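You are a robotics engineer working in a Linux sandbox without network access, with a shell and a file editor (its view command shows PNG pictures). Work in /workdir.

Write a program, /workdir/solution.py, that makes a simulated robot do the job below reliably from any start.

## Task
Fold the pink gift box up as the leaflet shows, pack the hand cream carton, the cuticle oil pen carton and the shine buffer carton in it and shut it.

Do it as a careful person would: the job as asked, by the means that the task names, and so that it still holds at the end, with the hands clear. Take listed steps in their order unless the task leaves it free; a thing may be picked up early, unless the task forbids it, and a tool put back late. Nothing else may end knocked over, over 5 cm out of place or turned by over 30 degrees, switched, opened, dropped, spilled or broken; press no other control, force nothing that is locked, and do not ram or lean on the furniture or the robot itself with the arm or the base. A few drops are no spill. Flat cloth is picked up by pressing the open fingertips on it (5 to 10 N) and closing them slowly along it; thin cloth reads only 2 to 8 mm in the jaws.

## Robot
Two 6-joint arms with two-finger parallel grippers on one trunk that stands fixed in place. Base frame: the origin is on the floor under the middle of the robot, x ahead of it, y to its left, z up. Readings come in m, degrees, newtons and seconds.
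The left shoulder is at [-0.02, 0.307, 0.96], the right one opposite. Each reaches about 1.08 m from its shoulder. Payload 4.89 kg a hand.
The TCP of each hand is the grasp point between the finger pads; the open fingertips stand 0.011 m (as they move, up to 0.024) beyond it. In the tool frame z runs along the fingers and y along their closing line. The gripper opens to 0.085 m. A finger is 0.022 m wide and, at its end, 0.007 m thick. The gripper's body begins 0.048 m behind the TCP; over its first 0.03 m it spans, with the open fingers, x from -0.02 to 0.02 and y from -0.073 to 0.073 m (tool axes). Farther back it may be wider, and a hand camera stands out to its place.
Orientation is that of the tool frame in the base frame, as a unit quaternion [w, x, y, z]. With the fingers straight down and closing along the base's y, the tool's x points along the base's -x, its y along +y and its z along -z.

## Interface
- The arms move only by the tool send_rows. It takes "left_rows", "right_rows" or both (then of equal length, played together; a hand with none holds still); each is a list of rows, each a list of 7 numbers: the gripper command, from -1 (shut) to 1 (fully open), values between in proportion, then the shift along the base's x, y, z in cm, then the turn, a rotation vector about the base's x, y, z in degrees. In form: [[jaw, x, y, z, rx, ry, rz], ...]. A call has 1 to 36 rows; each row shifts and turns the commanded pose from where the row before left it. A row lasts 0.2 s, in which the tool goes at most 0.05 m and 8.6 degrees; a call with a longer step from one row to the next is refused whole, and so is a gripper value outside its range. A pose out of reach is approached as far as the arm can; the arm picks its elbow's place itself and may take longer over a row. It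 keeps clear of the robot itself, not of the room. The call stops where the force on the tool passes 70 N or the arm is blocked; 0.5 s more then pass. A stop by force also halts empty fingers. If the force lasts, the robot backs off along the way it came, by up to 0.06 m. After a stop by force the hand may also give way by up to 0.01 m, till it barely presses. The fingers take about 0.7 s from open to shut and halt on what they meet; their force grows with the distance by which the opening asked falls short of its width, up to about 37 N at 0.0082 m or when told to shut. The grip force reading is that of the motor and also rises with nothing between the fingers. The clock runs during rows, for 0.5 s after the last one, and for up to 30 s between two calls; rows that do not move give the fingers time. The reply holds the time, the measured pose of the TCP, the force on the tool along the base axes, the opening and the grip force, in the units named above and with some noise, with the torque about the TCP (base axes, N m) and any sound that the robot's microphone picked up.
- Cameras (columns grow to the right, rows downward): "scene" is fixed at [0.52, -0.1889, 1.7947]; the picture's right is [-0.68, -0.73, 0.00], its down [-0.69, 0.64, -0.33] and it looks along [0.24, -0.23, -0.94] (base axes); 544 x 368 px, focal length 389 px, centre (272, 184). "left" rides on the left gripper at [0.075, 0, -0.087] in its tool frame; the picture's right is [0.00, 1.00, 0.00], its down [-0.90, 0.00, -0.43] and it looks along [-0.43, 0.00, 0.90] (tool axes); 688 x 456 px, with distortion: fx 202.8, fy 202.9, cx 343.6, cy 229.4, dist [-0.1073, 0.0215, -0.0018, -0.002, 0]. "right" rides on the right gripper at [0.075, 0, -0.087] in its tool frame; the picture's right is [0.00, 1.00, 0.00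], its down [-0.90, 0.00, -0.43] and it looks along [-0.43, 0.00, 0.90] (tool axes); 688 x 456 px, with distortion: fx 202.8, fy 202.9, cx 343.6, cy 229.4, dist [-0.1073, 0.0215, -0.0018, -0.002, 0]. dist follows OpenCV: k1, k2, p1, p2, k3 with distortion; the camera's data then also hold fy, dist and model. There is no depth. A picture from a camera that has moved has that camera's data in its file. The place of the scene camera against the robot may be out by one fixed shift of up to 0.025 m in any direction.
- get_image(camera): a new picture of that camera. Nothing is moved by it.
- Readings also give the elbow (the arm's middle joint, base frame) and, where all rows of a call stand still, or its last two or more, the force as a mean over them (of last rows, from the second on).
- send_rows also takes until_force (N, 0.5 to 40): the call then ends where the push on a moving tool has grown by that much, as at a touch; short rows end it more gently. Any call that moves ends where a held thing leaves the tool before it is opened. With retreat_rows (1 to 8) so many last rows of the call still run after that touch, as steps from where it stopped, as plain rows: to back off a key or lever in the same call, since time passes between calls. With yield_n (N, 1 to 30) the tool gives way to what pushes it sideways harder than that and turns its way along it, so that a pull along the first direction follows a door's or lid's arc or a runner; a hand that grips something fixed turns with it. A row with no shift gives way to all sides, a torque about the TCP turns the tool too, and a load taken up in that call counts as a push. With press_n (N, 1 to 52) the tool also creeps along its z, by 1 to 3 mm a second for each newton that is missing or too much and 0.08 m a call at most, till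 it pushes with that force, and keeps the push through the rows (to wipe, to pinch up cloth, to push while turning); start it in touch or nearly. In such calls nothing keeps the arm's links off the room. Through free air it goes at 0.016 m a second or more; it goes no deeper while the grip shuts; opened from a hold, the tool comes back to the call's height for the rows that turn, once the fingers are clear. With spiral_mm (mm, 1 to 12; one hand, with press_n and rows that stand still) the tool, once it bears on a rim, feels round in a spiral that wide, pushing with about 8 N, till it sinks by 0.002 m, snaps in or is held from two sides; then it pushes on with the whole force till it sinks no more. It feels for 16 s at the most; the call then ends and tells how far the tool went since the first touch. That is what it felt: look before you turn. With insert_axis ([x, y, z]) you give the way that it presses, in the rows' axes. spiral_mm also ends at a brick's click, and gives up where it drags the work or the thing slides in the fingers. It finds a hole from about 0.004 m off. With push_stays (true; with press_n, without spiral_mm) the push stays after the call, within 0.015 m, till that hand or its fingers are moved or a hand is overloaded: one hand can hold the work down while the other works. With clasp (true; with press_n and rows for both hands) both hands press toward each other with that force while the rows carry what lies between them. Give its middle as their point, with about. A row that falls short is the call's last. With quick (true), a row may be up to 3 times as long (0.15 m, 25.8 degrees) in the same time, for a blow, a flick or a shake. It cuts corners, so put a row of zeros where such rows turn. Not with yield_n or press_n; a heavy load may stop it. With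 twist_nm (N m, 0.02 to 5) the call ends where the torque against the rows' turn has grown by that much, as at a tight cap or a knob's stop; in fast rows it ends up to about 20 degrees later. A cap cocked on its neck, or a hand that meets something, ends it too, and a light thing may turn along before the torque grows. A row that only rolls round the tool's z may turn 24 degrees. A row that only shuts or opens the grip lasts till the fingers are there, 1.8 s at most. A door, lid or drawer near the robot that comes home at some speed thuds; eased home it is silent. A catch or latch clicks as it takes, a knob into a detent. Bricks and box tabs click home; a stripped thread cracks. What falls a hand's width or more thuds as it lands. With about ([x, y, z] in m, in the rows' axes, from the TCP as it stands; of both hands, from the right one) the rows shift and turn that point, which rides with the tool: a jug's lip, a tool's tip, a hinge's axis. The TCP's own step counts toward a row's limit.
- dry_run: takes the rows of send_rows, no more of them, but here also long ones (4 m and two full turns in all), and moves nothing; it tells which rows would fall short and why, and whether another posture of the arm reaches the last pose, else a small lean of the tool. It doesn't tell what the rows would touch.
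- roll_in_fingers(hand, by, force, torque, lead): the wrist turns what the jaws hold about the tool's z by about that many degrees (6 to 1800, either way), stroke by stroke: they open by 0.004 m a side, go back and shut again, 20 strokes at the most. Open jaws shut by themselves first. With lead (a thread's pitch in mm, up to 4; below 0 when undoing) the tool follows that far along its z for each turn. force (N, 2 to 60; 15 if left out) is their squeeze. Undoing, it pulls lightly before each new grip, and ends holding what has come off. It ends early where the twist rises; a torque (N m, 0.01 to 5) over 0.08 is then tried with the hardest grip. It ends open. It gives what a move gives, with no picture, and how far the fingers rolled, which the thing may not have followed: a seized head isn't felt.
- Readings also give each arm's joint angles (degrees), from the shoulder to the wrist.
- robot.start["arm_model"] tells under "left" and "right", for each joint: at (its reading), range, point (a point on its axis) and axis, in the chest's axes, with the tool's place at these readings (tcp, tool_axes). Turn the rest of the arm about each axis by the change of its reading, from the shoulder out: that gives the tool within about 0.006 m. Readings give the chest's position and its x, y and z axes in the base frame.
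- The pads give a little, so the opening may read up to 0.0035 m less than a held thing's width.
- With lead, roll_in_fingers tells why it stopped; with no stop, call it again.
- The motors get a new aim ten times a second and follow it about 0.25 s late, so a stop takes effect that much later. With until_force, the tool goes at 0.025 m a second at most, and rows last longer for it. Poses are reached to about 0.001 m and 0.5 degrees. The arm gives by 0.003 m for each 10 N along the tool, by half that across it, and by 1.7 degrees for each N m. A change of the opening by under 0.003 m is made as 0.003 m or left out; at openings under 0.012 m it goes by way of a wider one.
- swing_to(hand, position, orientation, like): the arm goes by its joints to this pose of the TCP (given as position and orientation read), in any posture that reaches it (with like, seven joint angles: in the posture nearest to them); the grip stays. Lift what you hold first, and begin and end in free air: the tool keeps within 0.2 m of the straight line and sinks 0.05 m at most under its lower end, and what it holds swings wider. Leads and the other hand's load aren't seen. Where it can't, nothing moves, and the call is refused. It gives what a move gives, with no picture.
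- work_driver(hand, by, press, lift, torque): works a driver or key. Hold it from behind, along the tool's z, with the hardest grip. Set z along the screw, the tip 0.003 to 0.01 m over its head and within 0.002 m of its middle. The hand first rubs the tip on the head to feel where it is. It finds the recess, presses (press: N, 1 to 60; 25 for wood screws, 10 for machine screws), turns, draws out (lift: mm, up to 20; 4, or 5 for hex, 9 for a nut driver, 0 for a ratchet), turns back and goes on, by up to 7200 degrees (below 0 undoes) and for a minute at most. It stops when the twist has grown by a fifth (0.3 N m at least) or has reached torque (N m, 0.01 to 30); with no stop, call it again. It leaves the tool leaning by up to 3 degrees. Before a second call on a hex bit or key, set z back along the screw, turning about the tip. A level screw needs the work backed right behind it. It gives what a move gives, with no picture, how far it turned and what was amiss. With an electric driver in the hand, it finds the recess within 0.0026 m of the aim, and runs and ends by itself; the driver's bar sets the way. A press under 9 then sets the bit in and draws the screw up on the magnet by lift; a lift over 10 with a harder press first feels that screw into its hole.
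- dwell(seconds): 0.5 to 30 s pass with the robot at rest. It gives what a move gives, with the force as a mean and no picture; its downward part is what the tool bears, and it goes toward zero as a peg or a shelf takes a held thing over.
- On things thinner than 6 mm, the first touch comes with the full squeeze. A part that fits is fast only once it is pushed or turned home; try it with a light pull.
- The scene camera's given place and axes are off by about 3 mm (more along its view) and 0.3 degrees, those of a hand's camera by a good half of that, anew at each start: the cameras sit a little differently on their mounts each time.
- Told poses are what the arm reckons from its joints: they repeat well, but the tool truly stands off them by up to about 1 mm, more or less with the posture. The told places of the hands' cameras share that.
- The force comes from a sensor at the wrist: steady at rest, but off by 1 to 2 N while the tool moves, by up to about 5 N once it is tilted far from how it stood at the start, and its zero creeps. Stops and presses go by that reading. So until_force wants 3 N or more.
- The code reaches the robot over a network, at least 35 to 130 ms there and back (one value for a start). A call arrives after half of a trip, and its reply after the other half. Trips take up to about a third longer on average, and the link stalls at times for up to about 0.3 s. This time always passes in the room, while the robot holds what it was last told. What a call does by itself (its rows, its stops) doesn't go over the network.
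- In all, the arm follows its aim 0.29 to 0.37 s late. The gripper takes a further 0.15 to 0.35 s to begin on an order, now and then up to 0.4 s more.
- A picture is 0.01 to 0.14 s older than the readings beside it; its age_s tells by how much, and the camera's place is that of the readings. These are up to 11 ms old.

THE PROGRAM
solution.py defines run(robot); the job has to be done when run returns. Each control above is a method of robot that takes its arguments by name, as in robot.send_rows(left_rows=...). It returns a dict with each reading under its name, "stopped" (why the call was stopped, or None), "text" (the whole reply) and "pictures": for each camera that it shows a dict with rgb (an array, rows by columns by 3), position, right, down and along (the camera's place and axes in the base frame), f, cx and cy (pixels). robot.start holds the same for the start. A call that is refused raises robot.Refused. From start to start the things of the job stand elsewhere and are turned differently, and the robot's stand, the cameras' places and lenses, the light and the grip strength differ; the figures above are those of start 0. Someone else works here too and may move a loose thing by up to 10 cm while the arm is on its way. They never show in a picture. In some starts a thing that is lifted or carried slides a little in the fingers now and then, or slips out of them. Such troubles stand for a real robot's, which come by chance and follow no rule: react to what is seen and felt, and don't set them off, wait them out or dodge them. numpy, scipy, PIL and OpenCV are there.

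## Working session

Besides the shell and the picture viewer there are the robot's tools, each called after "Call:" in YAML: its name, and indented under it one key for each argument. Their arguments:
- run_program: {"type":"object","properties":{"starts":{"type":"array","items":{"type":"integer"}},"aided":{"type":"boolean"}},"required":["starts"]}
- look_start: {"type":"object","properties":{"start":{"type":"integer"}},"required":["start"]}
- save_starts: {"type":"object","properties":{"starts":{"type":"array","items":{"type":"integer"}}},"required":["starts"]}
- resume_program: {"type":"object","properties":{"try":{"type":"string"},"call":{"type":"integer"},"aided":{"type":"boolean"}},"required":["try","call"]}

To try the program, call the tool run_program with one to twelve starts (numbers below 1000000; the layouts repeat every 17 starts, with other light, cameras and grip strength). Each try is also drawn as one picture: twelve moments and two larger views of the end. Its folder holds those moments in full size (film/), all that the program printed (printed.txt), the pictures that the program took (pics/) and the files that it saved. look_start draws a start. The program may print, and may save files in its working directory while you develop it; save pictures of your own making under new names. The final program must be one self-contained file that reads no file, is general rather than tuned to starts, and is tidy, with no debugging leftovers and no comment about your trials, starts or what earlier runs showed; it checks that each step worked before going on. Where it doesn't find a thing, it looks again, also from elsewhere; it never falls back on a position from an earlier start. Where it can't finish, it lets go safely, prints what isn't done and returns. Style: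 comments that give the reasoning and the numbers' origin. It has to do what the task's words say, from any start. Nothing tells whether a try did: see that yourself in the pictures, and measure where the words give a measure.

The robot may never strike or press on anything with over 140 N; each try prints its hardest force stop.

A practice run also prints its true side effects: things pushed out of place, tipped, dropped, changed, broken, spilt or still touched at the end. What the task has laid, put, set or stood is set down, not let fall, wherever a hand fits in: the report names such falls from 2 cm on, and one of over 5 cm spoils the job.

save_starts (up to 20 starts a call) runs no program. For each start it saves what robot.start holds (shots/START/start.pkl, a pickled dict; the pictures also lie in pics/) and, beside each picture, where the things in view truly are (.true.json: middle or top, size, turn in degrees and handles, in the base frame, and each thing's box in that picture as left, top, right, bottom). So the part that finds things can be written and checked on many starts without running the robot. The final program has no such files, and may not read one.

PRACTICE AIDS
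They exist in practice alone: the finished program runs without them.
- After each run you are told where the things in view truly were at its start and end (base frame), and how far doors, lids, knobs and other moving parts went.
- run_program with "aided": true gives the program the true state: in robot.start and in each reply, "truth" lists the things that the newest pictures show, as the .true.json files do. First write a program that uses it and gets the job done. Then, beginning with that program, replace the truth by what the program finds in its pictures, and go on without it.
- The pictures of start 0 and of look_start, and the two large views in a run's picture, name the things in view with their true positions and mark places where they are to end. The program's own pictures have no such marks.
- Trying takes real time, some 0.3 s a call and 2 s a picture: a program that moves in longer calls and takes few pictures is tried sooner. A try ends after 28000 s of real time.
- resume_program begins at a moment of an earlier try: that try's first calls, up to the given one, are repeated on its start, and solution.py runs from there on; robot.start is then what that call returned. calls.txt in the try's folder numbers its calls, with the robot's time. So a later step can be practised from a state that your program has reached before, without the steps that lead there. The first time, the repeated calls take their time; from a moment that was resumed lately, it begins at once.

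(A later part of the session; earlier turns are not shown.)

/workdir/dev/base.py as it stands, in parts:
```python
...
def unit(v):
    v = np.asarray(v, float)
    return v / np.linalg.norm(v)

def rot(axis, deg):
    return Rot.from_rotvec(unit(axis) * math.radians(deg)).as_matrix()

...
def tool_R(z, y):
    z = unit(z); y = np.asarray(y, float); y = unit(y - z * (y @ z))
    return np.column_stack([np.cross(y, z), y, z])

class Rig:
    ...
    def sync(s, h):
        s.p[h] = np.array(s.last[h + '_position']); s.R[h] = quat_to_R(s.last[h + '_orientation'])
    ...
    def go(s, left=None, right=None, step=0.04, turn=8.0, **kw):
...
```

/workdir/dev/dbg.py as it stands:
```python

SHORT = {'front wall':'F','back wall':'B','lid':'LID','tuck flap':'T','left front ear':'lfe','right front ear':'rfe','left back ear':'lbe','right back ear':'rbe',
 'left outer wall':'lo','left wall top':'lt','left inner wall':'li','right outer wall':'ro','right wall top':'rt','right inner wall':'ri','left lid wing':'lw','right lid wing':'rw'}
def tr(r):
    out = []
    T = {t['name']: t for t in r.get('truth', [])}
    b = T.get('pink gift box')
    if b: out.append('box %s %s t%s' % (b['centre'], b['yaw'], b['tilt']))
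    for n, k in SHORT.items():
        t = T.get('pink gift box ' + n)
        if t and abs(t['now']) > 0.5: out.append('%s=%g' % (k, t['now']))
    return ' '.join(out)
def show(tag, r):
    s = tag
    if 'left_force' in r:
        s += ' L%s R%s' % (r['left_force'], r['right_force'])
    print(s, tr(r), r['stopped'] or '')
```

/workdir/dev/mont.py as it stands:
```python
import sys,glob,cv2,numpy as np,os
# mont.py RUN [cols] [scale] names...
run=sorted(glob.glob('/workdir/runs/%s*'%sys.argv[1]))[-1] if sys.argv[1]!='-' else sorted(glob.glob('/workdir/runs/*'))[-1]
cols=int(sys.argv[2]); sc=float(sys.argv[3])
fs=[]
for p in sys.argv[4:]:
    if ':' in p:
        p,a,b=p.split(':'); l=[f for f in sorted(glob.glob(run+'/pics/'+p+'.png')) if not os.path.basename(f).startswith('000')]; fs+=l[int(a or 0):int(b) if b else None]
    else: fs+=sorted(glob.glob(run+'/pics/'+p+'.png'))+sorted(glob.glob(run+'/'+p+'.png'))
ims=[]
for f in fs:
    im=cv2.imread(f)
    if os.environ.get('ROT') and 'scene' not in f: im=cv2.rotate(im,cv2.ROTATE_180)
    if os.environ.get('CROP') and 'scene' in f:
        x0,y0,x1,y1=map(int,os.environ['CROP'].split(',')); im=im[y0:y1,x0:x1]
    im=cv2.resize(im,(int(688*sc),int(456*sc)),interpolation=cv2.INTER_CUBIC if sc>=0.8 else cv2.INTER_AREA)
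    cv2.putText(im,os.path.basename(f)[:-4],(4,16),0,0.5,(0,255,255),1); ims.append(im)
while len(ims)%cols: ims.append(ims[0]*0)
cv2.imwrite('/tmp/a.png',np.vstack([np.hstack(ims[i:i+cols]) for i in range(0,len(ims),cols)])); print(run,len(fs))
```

```bash
cd /workdir; cat > dev/e4.py <<'EOF'
def run(robot):
    g = Rig(robot)
    def st(tag, r, h='right'): print(tag, 'cmd', np.round(g.p[h], 4), 'pos', r[h + '_position'], 'F', r[h + '_force'], 'LF', r['left_force'], tr(r), r['stopped'] or '')
    r = robot.send_rows(left_rows=[[-1, 0, 0, 0, 0, 0, 0]] * 8, press_n=12, push_stays=True); print(r['left_position'], r['left_force'], r['text'].split('\n')[-1])
    g.last = r; g.sync('left')
    robot.get_image(camera='right')
    for x in (0.6415, 0.70):
        g.go(right=[(g.p['right'] + [0, 0, 0.01], None), ([x, -0.35, 0.792], None), ([x, -0.35, 0.7835 + (0.003 if x > 0.66 else 0)], None)])
        for i in range(5):
            r = g.go(right=[(g.p['right'] - [0, 0, 0.0008], None), (None, None, None, 3)]); st('down', r)
    g.go(right=[(g.p['right'] + [0, 0, 0.02], None)])
    L = 0.06; edge = 0.6535
    tests = [('side5', tool_R([-0.09, 0, -1], [0, 1, 0]), 0.0, np.array([-0.011, 0, 0.0244])),
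             ('outer10', tool_R([-0.17, 0, -1], [-1, 0, 0]), 0.0, np.array([0, -0.007, 0.0244])),
             ('pad5', tool_R([-0.09, 0, -1], [-1, 0, 0]), 0.03, np.array([0, 0.015, 0.0235]))]
    for name, R, gap, tip in tests:
        off = R @ tip
        g.go(right=[([0.645, -0.36, 0.83], None), ([0.645, -0.36, 0.83], R, gap), (np.array([edge - 0.005, -0.36, 0.764]) - off, R)])
        r = g.go(right=[(g.p['right'] + [0, 0, -0.012], None)], step=0.001, until_force=3); st(name + ' touch', r); print('   tip', np.round(g.p['right'] + off, 4))
        p0 = g.p['right'] + [0.005, 0, -0.0003]
        for dx in (-0.003, 0, 0.001, 0.002):
            r = g.go(right=[(p0 + [dx, 0, 0], None), (None, None, None, 3)], step=0.002); st(' in', r)
        for d in (4, 10, 20):
            a = math.radians(d)
            r = g.go(right=[(p0 + [L - (L - 0.002) * math.cos(a), 0, L * math.sin(a)], None), (None, None, None, 3)], step=0.002); st(' arc%d' % d, r)
        robot.get_image(camera='right')
        r = g.go(right=[(g.p['right'] + [-0.02, 0, 0.0], None)]); st(' off', r)
EOF
cat dev/base.py dev/dbg.py dev/e4.py > solution.py
```

```text
(no output)
```

Call:
resume_program:
  try: "003_start2"
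  call: 5
  aided: true

```text
start 2: the program ran to its end; ended at 93 s after 48 calls; force stops 0; side effects: gift is still touched; picture: runs/005_start2/film.png
truly, at the start (base frame, m): pink gift box middle [0.765, -0.3, 0.759], turned -90.0 degrees; hand cream carton middle [0.697, -0.027, 0.767], turned 90.0 degrees; pink gift box inside top [0.769, -0.3, 0.761], turned -90.0 degrees; cuticle oil pen carton middle [0.905, -0.545, 0.766], turned -176.0 degrees; shine buffer carton middle [0.868, -0.681, 0.766], turned 173.0 degrees; pink gift box right front ear middle [0.684, -0.407, 0.759], turned to -0.0 degrees (shut 90.0, open 0.0); pink gift box left front ear middle [0.684, -0.193, 0.759], turned to -0.0 degrees (shut 90.0, open 0.0); pink gift box left inner wall middle [0.765, -0.114, 0.759], turned to -0.0 degrees (shut 90.0, open 0.0); pink gift box left wall top middle [0.765, -0.147, 0.759], turned to -0.0 degrees (shut 90.0, open 0.0); pink gift box left outer wall middle [0.765, -0.181, 0.759], turned to 0.0 degrees (shut 90.0, open 0.0); pink gift box right inner wall middle [0.765, -0.486, 0.759], turned to -0.0 degrees (shut 90.0, open 0.0); pink gift box right wall top middle [0.765, -0.453, 0.759], turned to -0.0 degrees (shut 90.0, open 0.0); pink gift box front wall middle [0.683, -0.3, 0.759], turned to 0.0 degrees (shut 90.0, open 0.0); pink gift box right outer wall middle [0.765, -0.419, 0.759], turned to 0.0 degrees (shut 90.0, open 0.0); pink gift box left back ear middle [0.846, -0.193, 0.759], turned to 0.0 degrees (shut 90.0, open 0.0)
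truly, at the end (base frame, m): pink gift box middle [0.767, -0.301, 0.759], turned -89.0 degrees; hand cream carton middle [0.697, -0.027, 0.767], turned 90.0 degrees; pink gift box inside top [0.771, -0.301, 0.761], turned -89.0 degrees; cuticle oil pen carton middle [0.905, -0.545, 0.766], turned -176.0 degrees; shine buffer carton middle [0.868, -0.681, 0.766], turned 173.0 degrees; pink gift box left outer wall middle [0.765, -0.182, 0.759], turned to 0.0 degrees (shut 90.0, open 0.0); pink gift box right front ear middle [0.687, -0.41, 0.759], turned to 0.0 degrees (shut 90.0, open 0.0); pink gift box front wall middle [0.685, -0.302, 0.759], turned to 0.0 degrees (shut 90.0, open 0.0); pink gift box left back ear middle [0.846, -0.193, 0.759], turned to 0.0 degrees (shut 90.0, open 0.0); pink gift box left wall top middle [0.765, -0.148, 0.759], turned to -0.0 degrees (shut 90.0, open 0.0); pink gift box left front ear middle [0.685, -0.195, 0.759], turned to 0.0 degrees (shut 90.0, open 0.0); gift board middle [0.845, -0.3, 0.754], turned -90.0 degrees; pink gift box back wall middle [0.849, -0.3, 0.759], turned to 0.0 degrees (shut 90.0, open 0.0); pink gift box left inner wall middle [0.765, -0.115, 0.759], turned to -0.0 degrees (shut 90.0, open 0.0); pink gift box right outer wall middle [0.768, -0.42, 0.759], turned to -0.0 degrees (shut 90.0, open 0.0); pink gift box right wall top middle [0.768, -0.454, 0.759], turned to 0.0 degrees (shut 90.0, open 0.0)
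truly, parts that move: pink gift box right front ear turns from 90 (shut) to 0 (open) degrees: -0 at the start, -0 to -0 on the way, 0 at the end; pink gift box left front ear turns from 90 (shut) to 0 (open) degrees: -0 at the start, -0 to -0 on the way, 0 at the end; pink gift box left inner wall turns from 90 (shut) to 0 (open) degrees: -0 at the start, -0 to -0 on the way, -0 at the end; pink gift box left wall top turns from 90 (shut) to 0 (open) degrees: -0 at the start, -0 to -0 on the way, -0 at the end; pink gift box left outer wall turns from 90 (shut) to 0 (open) degrees: 0 at the start, 0 to 0 on the way, 0 at the end; pink gift box right inner wall turns from 90 (shut) to 0 (open) degrees: -0 at the start, -0 to -0 on the way, -0 at the end; pink gift box right wall top turns from 90 (shut) to 0 (open) degrees: -0 at the start, -0 to -0 on the way, 0 at the end; pink gift box front wall turns from 90 (shut) to 0 (open) degrees: 0 at the start, 0 to 1.5 on the way, 0 at the end
os [0.6515, -0.3605, 0.7827] F [0.1, -0.1, -0.2] LF [-0.3, 2.8, 12.5] box [0.767, -0.301, 0.759] -89.0 t0 F=1.3 
 in cmd [ 0.6521 -0.3605  0.7823] pos [0.6519, -0.3607, 0.7825] F [-0.8, 0.3, 1.4] LF [-0.3, 2.5, 12.4] box [0.767, -0.301, 0.759] -89.0 t0 F=1.3 
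 arc4 cmd [ 0.6522 -0.3605  0.7865] pos [0.6522, -0.3607, 0.7864] F [0.2, -0.1, 0.0] LF [-0.4, 2.3, 12.7] box [0.767, -0.301, 0.759] -89.0 t0 F=1.3 
 arc10 cmd [ 0.653  -0.3605  0.7927] pos [0.6531, -0.3602, 0.7927] F [-0.5, 0.4, -0.4] LF [-0.2, 2.1, 12.2] box [0.767, -0.301, 0.759] -89.0 t0 F=1.3 
 arc20 cmd [ 0.6556 -0.3605  0.8028] pos [0.6555, -0.3608, 0.803] F [0.4, 0.1, -0.5] LF [-0.9, 2.7, 12.5] box [0.767, -0.301, 0.759] -89.0 t0 F=1.3 
 off cmd [ 0.6356 -0.3605  0.8028] pos [0.6359, -0.3605, 0.8028] F [0.4, -0.1, -0.2] LF [-0.4, 3.1, 11.9] box [0.767, -0.301, 0.759] -89.0 t0 F=1.3 
STOPPED stopped in row 4 (right hand): the force on the tool changed by as much as was asked; the commanded pose now lies on the row's line, as far along as the tool got
pad5 touch cmd [ 0.6653 -0.3599  0.7864] pos [0.6653, -0.3599, 0.7864] F [0.4, 0.1, 0.3] LF [-0.2, 4.4, 12.5] box [0.767, -0.301, 0.759] -89.0 t0 stopped in row 4 (right hand): the force on the tool changed by as much as was asked; the commanded pose now lies on the row's line, as far along as the tool got
   tip [ 0.6483 -0.3599  0.7643]
 in cmd [ 0.6673 -0.3599  0.7861] pos [0.6673, -0.3599, 0.7863] F [-0.5, 0.0, 1.5] LF [0.0, 4.6, 12.3] box [0.767, -0.301, 0.759] -89.0 t0 
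 in cmd [ 0.6703 -0.3599  0.7861] pos [0.6703, -0.3604, 0.7862] F [-0.8, 0.4, 1.8] LF [0.1, 4.4, 12.4] box [0.767, -0.301, 0.759] -89.0 t0 
 in cmd [ 0.6713 -0.3599  0.7861] pos [0.6713, -0.3599, 0.786] F [-0.9, -0.5, 2.1] LF [0.3, 4.4, 12.0] box [0.767, -0.301, 0.759] -89.0 t0 
 in cmd [ 0.6723 -0.3599  0.7861] pos [0.6718, -0.3601, 0.7859] F [-0.9, 0.7, 2.3] LF [0.4, 3.7, 12.2] box [0.767, -0.301, 0.759] -89.0 t0 
 arc4 cmd [ 0.6724 -0.3599  0.7903] pos [0.6727, -0.3595, 0.7899] F [0.2, 0.0, -0.2] LF [0.3, 4.0, 12.1] box [0.767, -0.301, 0.759] -89.0 t0 
 arc10 cmd [ 0.6732 -0.3599  0.7965] pos [0.6731, -0.3596, 0.7965] F [0.1, 0.3, 0.1] LF [0.5, 3.9, 12.6] box [0.767, -0.301, 0.759] -89.0 t0 
 arc20 cmd [ 0.6758 -0.3599  0.8066] pos [0.6757, -0.36, 0.8066] F [-0.4, -0.2, -0.5] LF [-0.3, 3.1, 12.2] box [0.767, -0.301, 0.759] -89.0 t0 
 off cmd [ 0.6558 -0.3599  0.8066] pos [0.6557, -0.3601, 0.8067] F [0.3, -0.2, -0.4] LF [-0.2, 2.8, 12.2] box [0.767, -0.301, 0.759] -89.0 t0
```

```bash
cd /workdir; sed -e 's/box \[/[/; s/stopped in row.*//' runs/005*/printed.txt | grep -v STOPPED | head -34 | cut -c1-150; python3 dev/mont.py - 2 1 '*right:0:'
```

```text
[0.7714, -0.2289, 0.7828] [-1.3, 5.2, 9.9] chest axes: [[1.0, 0.0, 0.0003], [0.0, 1.0, -0.0002], [-0.0003, 0.0002, 1.0]]
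down cmd [ 0.6415 -0.35    0.7827] pos [0.6417, -0.3496, 0.7828] F [0.5, -0.2, 0.5] LF [-3.2, 4.3, 11.4] [0.765, -0.3, 0.759] -90.0 t0 
down cmd [ 0.6415 -0.35    0.7819] pos [0.6413, -0.3496, 0.7821] F [0.8, -0.2, 0.2] LF [-3.0, 4.5, 11.4] [0.765, -0.3, 0.759] -90.0 t0 
down cmd [ 0.6415 -0.35    0.7811] pos [0.6417, -0.3498, 0.7821] F [-0.8, 1.0, 2.5] LF [-2.4, 4.4, 11.3] [0.765, -0.3, 0.759] -90.0 t0 
down cmd [ 0.6415 -0.35    0.7803] pos [0.6417, -0.3497, 0.782] F [0.2, 0.3, 4.5] LF [-2.2, 3.7, 11.4] [0.765, -0.3, 0.759] -90.0 t0 
down cmd [ 0.6415 -0.35    0.7795] pos [0.6417, -0.3497, 0.782] F [-0.9, 0.0, 6.8] LF [-2.3, 3.8, 10.9] [0.765, -0.3, 0.759] -90.0 t0 
down cmd [ 0.7    -0.35    0.7857] pos [0.6996, -0.3501, 0.7859] F [0.1, -0.1, 0.6] LF [-1.9, 4.0, 10.9] [0.765, -0.3, 0.759] -90.0 t0 
down cmd [ 0.7    -0.35    0.7849] pos [0.7003, -0.3506, 0.7852] F [0.0, 0.3, 0.8] LF [-2.4, 3.5, 11.1] [0.765, -0.3, 0.759] -90.0 t0 
down cmd [ 0.7    -0.35    0.7841] pos [0.7002, -0.3506, 0.7851] F [1.3, -0.4, 2.3] LF [-1.8, 3.5, 11.3] [0.765, -0.3, 0.759] -90.0 t0 
down cmd [ 0.7    -0.35    0.7833] pos [0.7002, -0.3505, 0.785] F [0.3, -0.9, 5.0] LF [-1.8, 3.6, 11.2] [0.765, -0.3, 0.759] -90.0 t0 
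down cmd [ 0.7    -0.35    0.7825] pos [0.7002, -0.3506, 0.785] F [0.3, -0.4, 4.9] LF [-1.9, 3.3, 11.1] [0.765, -0.3, 0.759] -90.0 t0 
side5 touch cmd [ 0.6399 -0.3592  0.7831] pos [0.6399, -0.3592, 0.7831] F [0.3, 0.0, 0.7] LF [-2.6, 3.9, 10.9] [0.765, -0.3, 0.759] -90.0 t0 
   tip [ 0.6487 -0.3592  0.7578]
 in cmd [ 0.6419 -0.3592  0.7828] pos [0.6419, -0.36, 0.783] F [-1.1, -1.4, 2.2] LF [-2.1, 3.8, 11.0] [0.765, -0.301, 0.759] -90.0 t0 
 in cmd [ 0.6449 -0.3592  0.7828] pos [0.6444, -0.3597, 0.7831] F [-2.7, -0.2, 1.0] LF [-0.4, 2.9, 12.5] [0.765, -0.301, 0.759] -90.0 t0 
 in cmd [ 0.6459 -0.3592  0.7828] pos [0.6445, -0.3597, 0.7831] F [-3.0, 0.1, 1.5] LF [-0.7, 3.0, 12.1] [0.766, -0.301, 0.759] -90.0 t0 
 in cmd [ 0.6469 -0.3592  0.7828] pos [0.6451, -0.3597, 0.7828] F [-4.3, -0.9, 2.7] LF [-0.4, 3.0, 12.5] [0.766, -0.301, 0.759] -90.0 t0 
 arc4 cmd [ 0.647  -0.3592  0.787 ] pos [0.6461, -0.3599, 0.7856] F [-3.0, -0.9, -0.7] LF [0.4, 2.4, 12.5] [0.766, -0.301, 0.759] -89.0 t0 F=1.5 
 arc10 cmd [ 0.6478 -0.3592  0.7932] pos [0.6478, -0.3594, 0.7934] F [-0.3, -0.1, -0.6] LF [0.0, 4.4, 12.4] [0.767, -0.301, 0.759] -89.0 t0 F=1.3 
 arc20 cmd [ 0.6504 -0.3592  0.8033] pos [0.6501, -0.3597, 0.8033] F [0.1, -0.2, -0.7] LF [0.4, 4.7, 12.2] [0.767, -0.301, 0.759] -89.0 t0 F=1.3 
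 off cmd [ 0.6304 -0.3592  0.8033] pos [0.6296, -0.3599, 0.8036] F [0.3, -0.1, 0.0] LF [0.4, 3.7, 12.3] [0.767, -0.301, 0.759] -89.0 t0 F=1.3 
outer10 touch cmd [ 0.6451 -0.3605  0.7826] pos [0.6451, -0.3605, 0.7826] F [-0.2, -0.1, -0.4] LF [-0.5, 2.8, 12.3] [0.767, -0.301, 0.759] -89.0 t0 F=
   tip [ 0.6479 -0.3605  0.7574]
 in cmd [ 0.6471 -0.3605  0.7823] pos [0.6473, -0.3606, 0.7824] F [-1.7, -0.9, 1.4] LF [-0.4, 2.5, 12.2] [0.767, -0.301, 0.759] -89.0 t0 F=1.3 
 in cmd [ 0.6501 -0.3605  0.7823] pos [0.6504, -0.3607, 0.7824] F [-1.0, 1.1, 1.8] LF [-0.2, 2.6, 12.0] [0.767, -0.301, 0.759] -89.0 t0 F=1.3 
 in cmd [ 0.6511 -0.3605  0.7823] pos [0.6515, -0.3605, 0.7827] F [0.1, -0.1, -0.2] LF [-0.3, 2.8, 12.5] [0.767, -0.301, 0.759] -89.0 t0 F=1.3 
 in cmd [ 0.6521 -0.3605  0.7823] pos [0.6519, -0.3607, 0.7825] F [-0.8, 0.3, 1.4] LF [-0.3, 2.5, 12.4] [0.767, -0.301, 0.759] -89.0 t0 F=1.3 
 arc4 cmd [ 0.6522 -0.3605  0.7865] pos [0.6522, -0.3607, 0.7864] F [0.2, -0.1, 0.0] LF [-0.4, 2.3, 12.7] [0.767, -0.301, 0.759] -89.0 t0 F=1.3 
 arc10 cmd [ 0.653  -0.3605  0.7927] pos [0.6531, -0.3602, 0.7927] F [-0.5, 0.4, -0.4] LF [-0.2, 2.1, 12.2] [0.767, -0.301, 0.759] -89.0 t0 F=1.3 
 arc20 cmd [ 0.6556 -0.3605  0.8028] pos [0.6555, -0.3608, 0.803] F [0.4, 0.1, -0.5] LF [-0.9, 2.7, 12.5] [0.767, -0.301, 0.759] -89.0 t0 F=1.3 
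 off cmd [ 0.6356 -0.3605  0.8028] pos [0.6359, -0.3605, 0.8028] F [0.4, -0.1, -0.2] LF [-0.4, 3.1, 11.9] [0.767, -0.301, 0.759] -89.0 t0 F=1.3 
pad5 touch cmd [ 0.6653 -0.3599  0.7864] pos [0.6653, -0.3599, 0.7864] F [0.4, 0.1, 0.3] LF [-0.2, 4.4, 12.5] [0.767, -0.301, 0.759] -89.0 t0 
   tip [ 0.6483 -0.3599  0.7643]
 in cmd [ 0.6673 -0.3599  0.7861] pos [0.6673, -0.3599, 0.7863] F [-0.5, 0.0, 1.5] LF [0.0, 4.6, 12.3] [0.767, -0.301, 0.759] -89.0 t0 
/workdir/runs/005_start2 4
```

View /tmp/a.png

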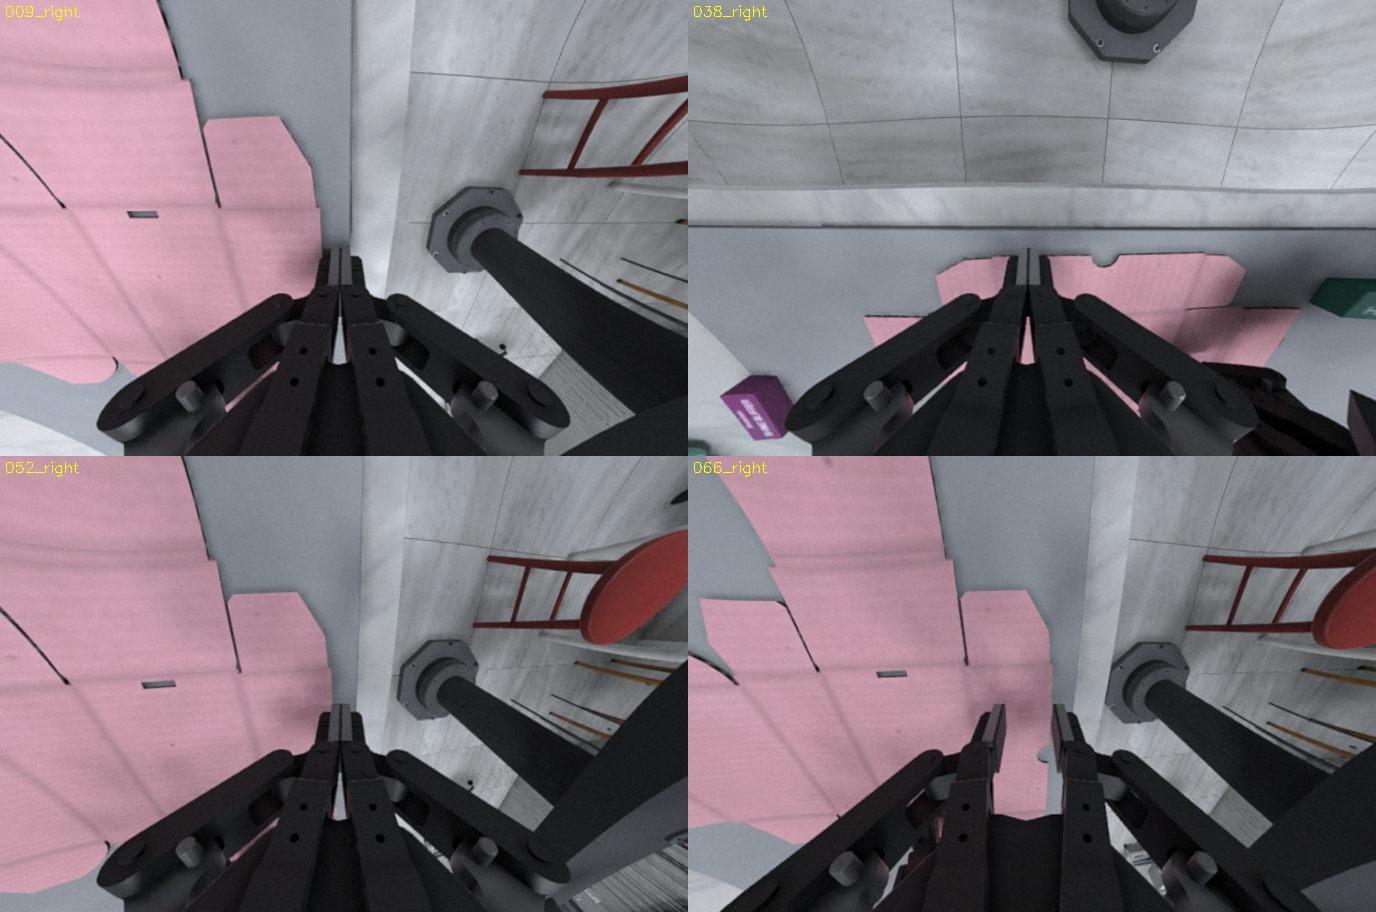

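```bash
cd /workdir; cat > dev/e5.py <<'EOF'
def run(robot):
    g = Rig(robot)
    def st(tag, r, h='right'): print(tag, np.round((g.p[h]-r[h + '_position'])*1000, 1), 'F', r[h + '_force'], 'LF', r['left_force'], tr(r)[4:])
    r = robot.send_rows(left_rows=[[-1, 0, 0, 0, 0, 0, 0]] * 10, press_n=25, push_stays=True)
    g.last = r; g.sync('left')
    g.go(right=[(g.p['right'] + [0, 0, 0.02], None)])
    L = 0.06; edge = 0.6535; Y = -0.26
    R = tool_R([0.26, 0, -1], [-1, 0, 0]); gap = 0.03; tip = np.array([0, 0.015, 0.0232])
    off = R @ tip
    g.go(right=[([0.645, Y, 0.83], R, gap), (np.array([edge - 0.005, Y, 0.764]) - off, R)])
    r = g.go(right=[(g.p['right'] + [0, 0, -0.012], None)], step=0.001, until_force=3); st('touch', r); print('   tip', np.round(g.p['right'] + off, 4), r['right_finger_gap'])
    robot.get_image(camera='right')
    p0 = g.p['right'] + [0.005, 0, -0.0002]
    for dx in (-0.001, 0.001, 0.003):
        r = g.go(right=[(p0 + [dx, 0, 0], None), (None, None, None, 3)], step=0.002); st(' in', r)
    for d in (2, 4, 10, 20, 30):
        a = math.radians(d)
        r = g.go(right=[(p0 + [L - (L - 0.003) * math.cos(a), 0, L * math.sin(a)], None), (None, None, None, 3)], step=0.002); st(' arc%d' % d, r)
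    robot.get_image(camera='right')
    r = g.go(right=[(g.p['right'] + [-0.02, 0, 0.0], None)]); st(' off', r)
    robot.get_image(camera='right'); robot.get_image(camera='left')
EOF
cat dev/base.py dev/dbg.py dev/e5.py > solution.py
```

```text
(no output)
```

Call:
resume_program:
  try: "003_start2"
  call: 5
  aided: true

```text
start 2: the program ran to its end; ended at 40 s after 17 calls; force stops 0; side effects: gift is still touched; picture: runs/006_start2/film.png
truly, at the start (base frame, m): pink gift box middle [0.765, -0.3, 0.759], turned -90.0 degrees; hand cream carton middle [0.697, -0.027, 0.767], turned 90.0 degrees; pink gift box inside top [0.769, -0.3, 0.761], turned -90.0 degrees; cuticle oil pen carton middle [0.905, -0.545, 0.766], turned -176.0 degrees; shine buffer carton middle [0.868, -0.681, 0.766], turned 173.0 degrees; pink gift box right front ear middle [0.684, -0.407, 0.759], turned to -0.0 degrees (shut 90.0, open 0.0); pink gift box left front ear middle [0.684, -0.193, 0.759], turned to -0.0 degrees (shut 90.0, open 0.0); pink gift box left inner wall middle [0.765, -0.114, 0.759], turned to -0.0 degrees (shut 90.0, open 0.0); pink gift box left wall top middle [0.765, -0.147, 0.759], turned to -0.0 degrees (shut 90.0, open 0.0); pink gift box left outer wall middle [0.765, -0.181, 0.759], turned to 0.0 degrees (shut 90.0, open 0.0); pink gift box right inner wall middle [0.765, -0.486, 0.759], turned to -0.0 degrees (shut 90.0, open 0.0); pink gift box right wall top middle [0.765, -0.453, 0.759], turned to -0.0 degrees (shut 90.0, open 0.0); pink gift box front wall middle [0.683, -0.3, 0.759], turned to 0.0 degrees (shut 90.0, open 0.0); pink gift box right outer wall middle [0.765, -0.419, 0.759], turned to 0.0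 degrees (shut 90.0, open 0.0); pink gift box left back ear middle [0.846, -0.193, 0.759], turned to 0.0 degrees (shut 90.0, open 0.0)
truly, at the end (base frame, m): pink gift box middle [0.766, -0.301, 0.759], turned -90.0 degrees; hand cream carton middle [0.697, -0.027, 0.767], turned 90.0 degrees; pink gift box inside top [0.77, -0.301, 0.761], turned -90.0 degrees; cuticle oil pen carton middle [0.905, -0.545, 0.766], turned -176.0 degrees; shine buffer carton middle [0.868, -0.681, 0.766], turned 173.0 degrees; pink gift box left outer wall middle [0.766, -0.182, 0.759], turned to 0.0 degrees (shut 90.0, open 0.0); pink gift box front wall middle [0.684, -0.301, 0.76], turned to 0.6 degrees (shut 90.0, open 0.0); pink gift box left back ear middle [0.846, -0.194, 0.759], turned to 0.0 degrees (shut 90.0, open 0.0); pink gift box left wall top middle [0.766, -0.148, 0.759], turned to -0.0 degrees (shut 90.0, open 0.0); pink gift box left front ear middle [0.685, -0.194, 0.76], turned to 0.0 degrees (shut 90.0, open 0.0); gift board middle [0.845, -0.3, 0.754], turned -90.0 degrees; pink gift box back wall middle [0.848, -0.301, 0.759], turned to 0.0 degrees (shut 90.0, open 0.0); pink gift box left inner wall middle [0.766, -0.115, 0.759], turned to -0.0 degrees (shut 90.0, open 0.0); pink gift box left lid wing middle [0.928, -0.202, 0.759], turned to 0.0 degrees (shut 90.0, open 0.0); pink gift box right front ear middle [0.685, -0.409, 0.76], turned to -0.0 degrees (shut 90.0, open 0.0); pink gift box lid middle [0.928, -0.301, 0.759], turned to -0.0 degrees (shut 90.0, open 0.0)
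truly, parts that move: pink gift box right front ear turns from 90 (shut) to 0 (open) degrees: -0 at the start, -0 to -0 on the way, -0 at the end; pink gift box left front ear turns from 90 (shut) to 0 (open) degrees: -0 at the start, -0 to -0 on the way, 0 at the end; pink gift box left inner wall turns from 90 (shut) to 0 (open) degrees: -0 at the start, -0 to -0 on the way, -0 at the end; pink gift box left wall top turns from 90 (shut) to 0 (open) degrees: -0 at the start, -0 to -0 on the way, -0 at the end; pink gift box left outer wall turns from 90 (shut) to 0 (open) degrees: 0 at the start, 0 to 0 on the way, 0 at the end; pink gift box right inner wall turns from 90 (shut) to 0 (open) degrees: -0 at the start, -0 to -0 on the way, -0 at the end; pink gift box right wall top turns from 90 (shut) to 0 (open) degrees: -0 at the start, -0 to -0 on the way, -0 at the end; pink gift box front wall turns from 90 (shut) to 0 (open) degrees: 0 at the start, 0 to 8.8 on the way, 0.6 at the end
STOPPED stopped in row 8 (right hand): the force on the tool changed by as much as was asked; the commanded pose now lies on the row's line, as far along as the tool got
touch [0. 0. 0.] F [-0.8, -0.2, 2.5] LF [-2.7, 9.9, 21.7] [0.765, -0.3, 0.759] -90.0 t0
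   tip [ 0.6487 -0.2603  0.7598] 0.03
 in [ 0.2  0.  -0.2] F [-0.5, -2.3, 2.1] LF [-2.7, 10.1, 22.0] [0.765, -0.3, 0.759] -90.0 t0
 in [ 0.8 -0.6 -0.2] F [-2.0, 0.1, 1.8] LF [-2.7, 9.3, 22.0] [0.765, -0.301, 0.759] -90.0 t0
 in [ 1.7 -0.6 -0.1] F [-6.3, 0.0, 2.7] LF [-2.7, 10.4, 23.1] [0.765, -0.301, 0.759] -90.0 t0
 arc2 [ 1.9 -0.1  1.1] F [-5.2, -1.2, 0.0] LF [-2.6, 10.2, 23.8] [0.765, -0.301, 0.759] -90.0 t0 F=0.8
 arc4 [ 1.9 -0.2  1.4] F [-5.3, -1.3, 0.3] LF [-2.4, 9.9, 23.2] [0.765, -0.301, 0.759] -90.0 t0 F=2.6
 arc10 [1.7 0.1 1.1] F [-5.5, -1.6, -1.1] LF [-2.2, 9.4, 23.5] [0.766, -0.301, 0.759] -90.0 t0 F=8.8
 arc20 [-0.5 -0.4 -0.2] F [-0.1, -1.4, 0.2] LF [-1.9, 9.0, 23.3] [0.766, -0.301, 0.759] -90.0 t0 F=0.6
 arc30 [-0.1 -0.1 -0.4] F [0.4, -0.9, 0.2] LF [-2.0, 9.1, 23.3] [0.766, -0.301, 0.759] -90.0 t0 F=0.6
 off [ 0.2 -0.1 -0.3] F [0.1, -1.1, 0.8] LF [-2.2, 8.6, 23.7] [0.766, -0.301, 0.759] -90.0 t0 F=0.6
```

```bash
cd /workdir; cat > dev/e6.py <<'EOF'
def run(robot):
    g = Rig(robot)
    def st(tag, r, h='right'): print(tag, 'F', r[h + '_force'], 'LF', r['left_force'], tr(r)[4:])
    RD = tool_R([0, 0, -1], [0, 1, 0])
    r = g.go(right=[([0.765, -0.3, 0.9], RD), ([0.765, -0.3, 0.78], RD)])
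    r = g.go(right=[(g.p['right'] + [0, 0, -0.02], None)], step=0.002, until_force=3); print(r['right_position'])
    r = g.go(right=[(g.p['right'] + [0, 0, -0.002], None), (g.p['right'] + [-0.035, 0, -0.002], None)], step=0.005); st('drag', r)
    r = g.go(right=[(g.p['right'] + [-0.035, 0, 0], None)], step=0.005); st('drag', r)
    g.go(right=[(g.p['right'] + [0, 0, 0.1], None)])
    r = robot.get_image(camera='right')
    b = [t for t in r['truth'] if t['name'] == 'pink gift box'][0]['centre']
    zl = unit([0.1, -0.6, -0.8]); RL = tool_R(zl, [0, -1, 0.5])
    tipL = np.array([b[0] + 0.02, -0.27, 0.761])
    RR = tool_R([0.87, 0, -0.5], [0.5, 0, 0.87])
    if RR[1, 0] > 0: RR = RR @ rot([0, 0, 1], 180)
    H = np.array([b[0] - 0.0515, -0.33, 0.7595])
    def at(d, back=0.0, rad=0.048):
        a = math.radians(d); e = np.array([-math.cos(a), 0, math.sin(a)]); n = np.array([math.sin(a), 0, math.cos(a)])
        return H + e * rad - n * (0.006 + back) - RR[:, 2] * 0.024
    g.go(right=[([0.5, -0.33, 0.87], RR, 0.0), (at(0, 0.01) - [0.04, 0, 0], None), (at(0, 0.01), None)])
    g.go(left=[(tipL - zl * 0.024 + [0, 0, 0.12], RL, 0.0), (tipL - zl * 0.024 + [0, 0, 0.008], RL, 0.0)])
    r = robot.send_rows(left_rows=[[-1, 0, 0, 0, 0, 0, 0]] * 14, press_n=20, push_stays=True); g.last = r; g.sync('left')
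    robot.get_image(camera='right'); robot.get_image(camera='left')
    r = robot.dwell(seconds=1); st('zero', r)
    cur = -10
    def to(d):
        nonlocal cur
        n = max(1, int(abs(d - cur) / 5))
        r = g.go(right=[(at(x), None) for x in np.linspace(cur, d, n + 1)[1:]] + [(None, None, None, 5)]); cur = d
        st('to %d' % d, r)
    for d in (5, 10, 20, 30, 45, 35, 20, 0, 45, 60, 75, 90, 75, 60, 30, 90, 110, 125, 110, 90, 60, 30):
        to(d)
        if d in (45, 125): robot.get_image(camera='right')
    for i in range(2): st('wait', robot.dwell(seconds=20))
    robot.get_image(camera='right'); robot.get_image(camera='left')
EOF
cat dev/base.py dev/dbg.py dev/e6.py > solution.py
```

```text
(no output)
```

Call:
run_program:
  starts: [2]
  aided: true

```text
start 2: the program ran to its end; ended at 123 s after 41 calls; force stops 2, the hardest at 128 N; side effects: gift is still touched; picture: runs/007_start2/film.png
truly, at the start (base frame, m): pink gift box middle [0.765, -0.3, 0.759], turned -90.0 degrees; hand cream carton middle [0.697, -0.027, 0.767], turned 90.0 degrees; pink gift box inside top [0.769, -0.3, 0.761], turned -90.0 degrees; cuticle oil pen carton middle [0.905, -0.545, 0.766], turned -176.0 degrees; shine buffer carton middle [0.868, -0.681, 0.766], turned 173.0 degrees; pink gift box right front ear middle [0.684, -0.407, 0.759], turned to -0.0 degrees (shut 90.0, open 0.0); pink gift box left front ear middle [0.684, -0.193, 0.759], turned to -0.0 degrees (shut 90.0, open 0.0); pink gift box left inner wall middle [0.765, -0.114, 0.759], turned to -0.0 degrees (shut 90.0, open 0.0); pink gift box left wall top middle [0.765, -0.147, 0.759], turned to -0.0 degrees (shut 90.0, open 0.0); pink gift box left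 outer wall middle [0.765, -0.181, 0.759], turned to 0.0 degrees (shut 90.0, open 0.0); pink gift box right inner wall middle [0.765, -0.486, 0.759], turned to -0.0 degrees (shut 90.0, open 0.0); pink gift box right wall top middle [0.765, -0.453, 0.759], turned to -0.0 degrees (shut 90.0, open 0.0); pink gift box front wall middle [0.683, -0.3, 0.759], turned to 0.0 degrees (shut 90.0, open 0.0); pink gift box right outer wall middle [0.765, -0.419, 0.759], turned to 0.0 degrees (shut 90.0, open 0.0); pink gift box left back ear middle [0.846, -0.193, 0.759], turned to 0.0 degrees (shut 90.0, open 0.0)
truly, at the end (base frame, m): pink gift box middle [0.786, -0.299, 0.759], turned -89.0 degrees; pink gift box inside top [0.79, -0.299, 0.761], turned -89.0 degrees; cuticle oil pen carton middle [0.929, -0.542, 0.766], turned -175.0 degrees; shine buffer carton middle [0.893, -0.679, 0.766], turned 174.0 degrees; pink gift box front wall middle [0.705, -0.3, 0.759], turned to 0.0 degrees (shut 90.0, open 0.0); gift board middle [0.866, -0.298, 0.754], turned -89.0 degrees; pink gift box back wall middle [0.869, -0.298, 0.759], turned to -0.0 degrees (shut 90.0, open 0.0); pink gift box left outer wall middle [0.785, -0.18, 0.759], turned to 0.0 degrees (shut 90.0, open 0.0); pink gift box right front ear middle [0.707, -0.407, 0.759], turned to 0.0 degrees (shut 90.0, open 0.0); pink gift box left back ear middle [0.866, -0.191, 0.759], turned to 0.0 degrees (shut 90.0, open 0.0); pink gift box left front ear middle [0.705, -0.192, 0.759], turned to 0.0 degrees (shut 90.0, open 0.0); pink gift box left wall top middle [0.785, -0.146, 0.759], turned to -0.0 degrees (shut 90.0, open 0.0); pink gift box right outer wall middle [0.788, -0.418, 0.759], turned to -0.0 degrees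 (shut 90.0, open 0.0); pink gift box left inner wall middle [0.785, -0.113, 0.759], turned to 0.0 degrees (shut 90.0, open 0.0); pink gift box right back ear middle [0.868, -0.405, 0.759], turned to 0.0 degrees (shut 90.0, open 0.0); pink gift box lid middle [0.949, -0.297, 0.759], turned to 0.0 degrees (shut 90.0, open 0.0)
truly, parts that move: pink gift box right front ear turns from 90 (shut) to 0 (open) degrees: -0 at the start, -0 to -0 on the way, 0 at the end; pink gift box left front ear turns from 90 (shut) to 0 (open) degrees: -0 at the start, -0 to -0 on the way, 0 at the end; pink gift box left inner wall turns from 90 (shut) to 0 (open) degrees: -0 at the start, -0 to -0 on the way, 0 at the end; pink gift box left wall top turns from 90 (shut) to 0 (open) degrees: -0 at the start, -0 to -0 on the way, -0 at the end; pink gift box left outer wall turns from 90 (shut) to 0 (open) degrees: 0 at the start, 0 to 0 on the way, 0 at the end; pink gift box right inner wall turns from 90 (shut) to 0 (open) degrees: -0 at the start, -0 to -0 on the way, -0 at the end; pink gift box right wall top turns from 90 (shut) to 0 (open) degrees: -0 at the start, -0 to -0 on the way, 0 at the end; pink gift box front wall turns from 90 (shut) to 0 (open) degrees: 0 at the start, 0 to 0 on the way, 0 at the end
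[0.765, -0.3, 0.759] -90.0 t0
drag F [3.7, -0.3, 5.1] LF [0.1, -0.3, 0.1] [0.765, -0.3, 0.759] -90.0 t0
STOPPED stopped in row 20 (right hand): the force on the tool passed its limit at 70 N (the readings are from after the stop); the commanded pose is now the measured one
zero F [-1.1, -3.5, 2.8] LF [-2.3, 8.8, 17.6] [0.765, -0.3, 0.759] -90.0 t0
STOPPED stopped in row 3 (right hand): the force on the tool passed its limit at 128 N (the readings are from after the stop); the commanded pose is now the measured one
to 5 F [-2.7, -5.3, 7.8] LF [-3.3, 1.0, 7.5] [0.765, -0.3, 0.759] -90.0 t0
STOPPED stopped in row 6 (right hand): the held thing left the tool; the commanded pose is now the measured one
to 10 F [-4.0, -4.7, 3.0] LF [0.9, 0.3, 3.0] [0.786, -0.299, 0.759] -89.0 t0
to 20 F [-1.0, -3.9, 2.7] LF [1.0, -0.5, 2.8] [0.786, -0.299, 0.759] -89.0 t0
to 30 F [-0.7, -3.2, 2.3] LF [0.9, -0.1, 3.5] [0.786, -0.299, 0.759] -89.0 t0
to 45 F [-0.8, -3.6, 2.3] LF [0.8, -0.6, 3.4] [0.786, -0.299, 0.759] -89.0 t0
to 35 F [-0.8, -3.6, 2.9] LF [0.6, -0.7, 3.3] [0.786, -0.299, 0.759] -89.0 t0
to 20 F [-0.6, -3.6, 2.8] LF [0.8, -0.9, 3.3] [0.786, -0.299, 0.759] -89.0 t0
to 0 F [-1.9, -4.1, 25.4] LF [1.5, -0.7, 2.2] [0.786, -0.299, 0.759] -89.0 t0
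to 45 F [-0.7, -3.5, 2.5] LF [0.2, 0.0, 3.5] [0.786, -0.299, 0.759] -89.0 t0
to 60 F [-1.0, -4.0, 2.2] LF [0.1, -0.1, 3.2] [0.786, -0.299, 0.759] -89.0 t0
to 75 F [-1.4, -3.5, 2.9] LF [0.0, -0.2, 3.1] [0.786, -0.299, 0.759] -89.0 t0
to 90 F [-1.1, -3.4, 2.4] LF [0.1, -0.3, 3.0] [0.786, -0.299, 0.759] -89.0 t0
to 75 F [-0.8, -3.3, 2.7] LF [0.1, -0.3, 3.3] [0.786, -0.299, 0.759] -89.0 t0
to 60 F [-0.3, -3.3, 3.2] LF [0.2, -0.5, 3.4] [0.786, -0.299, 0.759] -89.0 t0
to 30 F [-0.8, -3.5, 3.2] LF [0.2, -0.2, 3.3] [0.786, -0.299, 0.759] -89.0 t0
to 90 F [-1.2, -3.8, 2.6] LF [0.0, 0.0, 3.1] [0.786, -0.299, 0.759] -89.0 t0
to 110 F [-1.2, -3.8, 2.6] LF [0.0, -0.4, 3.3] [0.786, -0.299, 0.759] -89.0 t0
to 125 F [-1.2, -3.7, 2.9] LF [-0.1, -0.4, 3.0] [0.786, -0.299, 0.759] -89.0 t0
to 110 F [-0.7, -3.3, 2.5] LF [0.4, -0.6, 3.3] [0.786, -0.299, 0.759] -89.0 t0
to 90 F [-0.1, -3.6, 2.4] LF [0.8, -0.1, 3.4] [0.786, -0.299, 0.759] -89.0 t0
to 60 F [-0.8, -3.4, 2.8] LF [0.4, -0.5, 3.6] [0.786, -0.299, 0.759] -89.0 t0
to 30 F [-0.8, -3.4, 2.6] LF [0.4, -0.6, 3.5] [0.786, -0.299, 0.759] -89.0 t0
wait F [-0.4, -3.6, 2.8] LF [0.4, -0.3, 3.5] [0.786, -0.299, 0.759] -89.0 t0
wait F [-0.5, -3.6, 3.0] LF [0.7, -0.3, 3.5] [0.786, -0.299, 0.759] -89.0 t0
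```

```bash
cd /workdir; head -5 runs/007*/printed.txt | cut -c1-200
```

```text
STOPPED stopped in row 7 (right hand): the force on the tool changed by as much as was asked; the commanded pose now lies on the row's line, as far along as the tool got
[0.7647, -0.2996, 0.7721]
drag F [3.0, 0.8, 4.6] LF [-0.2, -0.6, 0.2] [0.765, -0.3, 0.759] -90.0 t0
drag F [3.7, -0.3, 5.1] LF [0.1, -0.3, 0.1] [0.765, -0.3, 0.759] -90.0 t0
STOPPED stopped in row 20 (right hand): the force on the tool passed its limit at 70 N (the readings are from after the stop); the commanded pose is now the measured one
```

```bash
cd /workdir; cat > dev/e7.py <<'EOF'
def ang(r, n):
    return [t for t in r['truth'] if t['name'] == 'pink gift box ' + n][0]['now']
def run(robot):
    g = Rig(robot)
    def st(tag, r, h='right'): print(tag, np.round((g.p[h]-r[h + '_position'])*1000, 1), 'F', r[h + '_force'], tr(r)[4:].replace(', 0.759', ''))
    r = robot.send_rows(left_rows=[[-1, 0, 0, 0, 0, 0, 0]] * 10, press_n=25, push_stays=True)
    g.last = r; g.sync('left')
    g.go(right=[(g.p['right'] + [0, 0, 0.02], None)])
    L = 0.06; edge = 0.6535; Y = -0.265
    R = tool_R([-0.03, 0, -1], [0, 1, 0]); tip = np.array([-0.011, 0, 0.0241])
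    off = R @ tip
    g.go(right=[([0.64, Y, 0.83], R, 0), (np.array([edge - 0.005, Y, 0.763]) - off, R)])
    st('zero', robot.dwell(seconds=1))
    r = g.go(right=[(g.p['right'] + [0, 0, -0.012], None)], step=0.001, until_force=3); print('   tip', np.round(g.p['right'] + off, 4))
    robot.get_image(camera='right')
    p0 = g.p['right'] + [0.005, 0, -0.0003]
    I = 0.004
    r = g.go(right=[(p0 + [I, 0, 0], None), (None, None, None, 3)], step=0.002); st(' in', r)
    for d in (4, 8, 12, 16, 20, 25, 30, 40, 50):
        a = math.radians(d)
        r = g.go(right=[(p0 + [L - (L - I) * math.cos(a), 0, (L - I) * math.sin(a)], None), (None, None, None, 4)], step=0.002); st(' arc%d' % d, r)
    robot.get_image(camera='right')
    if ang(r, 'front wall') < 30: return
    zt = g.p['right'][2]
    r = g.go(right=[(g.p['right'] + [-0.04, 0, 0.0], None)], step=0.005); st(' off', r)
    for top in (60, 75, 90, 105, 120):
        x = lambda d: (0.7135 - 0.06 * math.cos(math.radians(d)) - 0.0125) if d <= 90 else 0.7135 - 0.0125 + 0.033 * math.tan(math.radians(d - 90))
        g.go(right=[([0.635, Y, 0.7824 + (0.012 if top == 60 else 0.035)], None)])
        r = g.go(right=[([x(top), Y, g.p['right'][2]], None), (None, None, None, 4)], step=0.005); st('push %d' % top, r)
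        r = g.go(right=[([0.635, Y, g.p['right'][2]], None)], step=0.01); st('  free', r)
    r = robot.dwell(seconds=20); st('  free+20', r)
    robot.get_image(camera='right'); robot.get_image(camera='left')
EOF
cat dev/base.py dev/dbg.py dev/e7.py > solution.py
```

```text
(no output)
```

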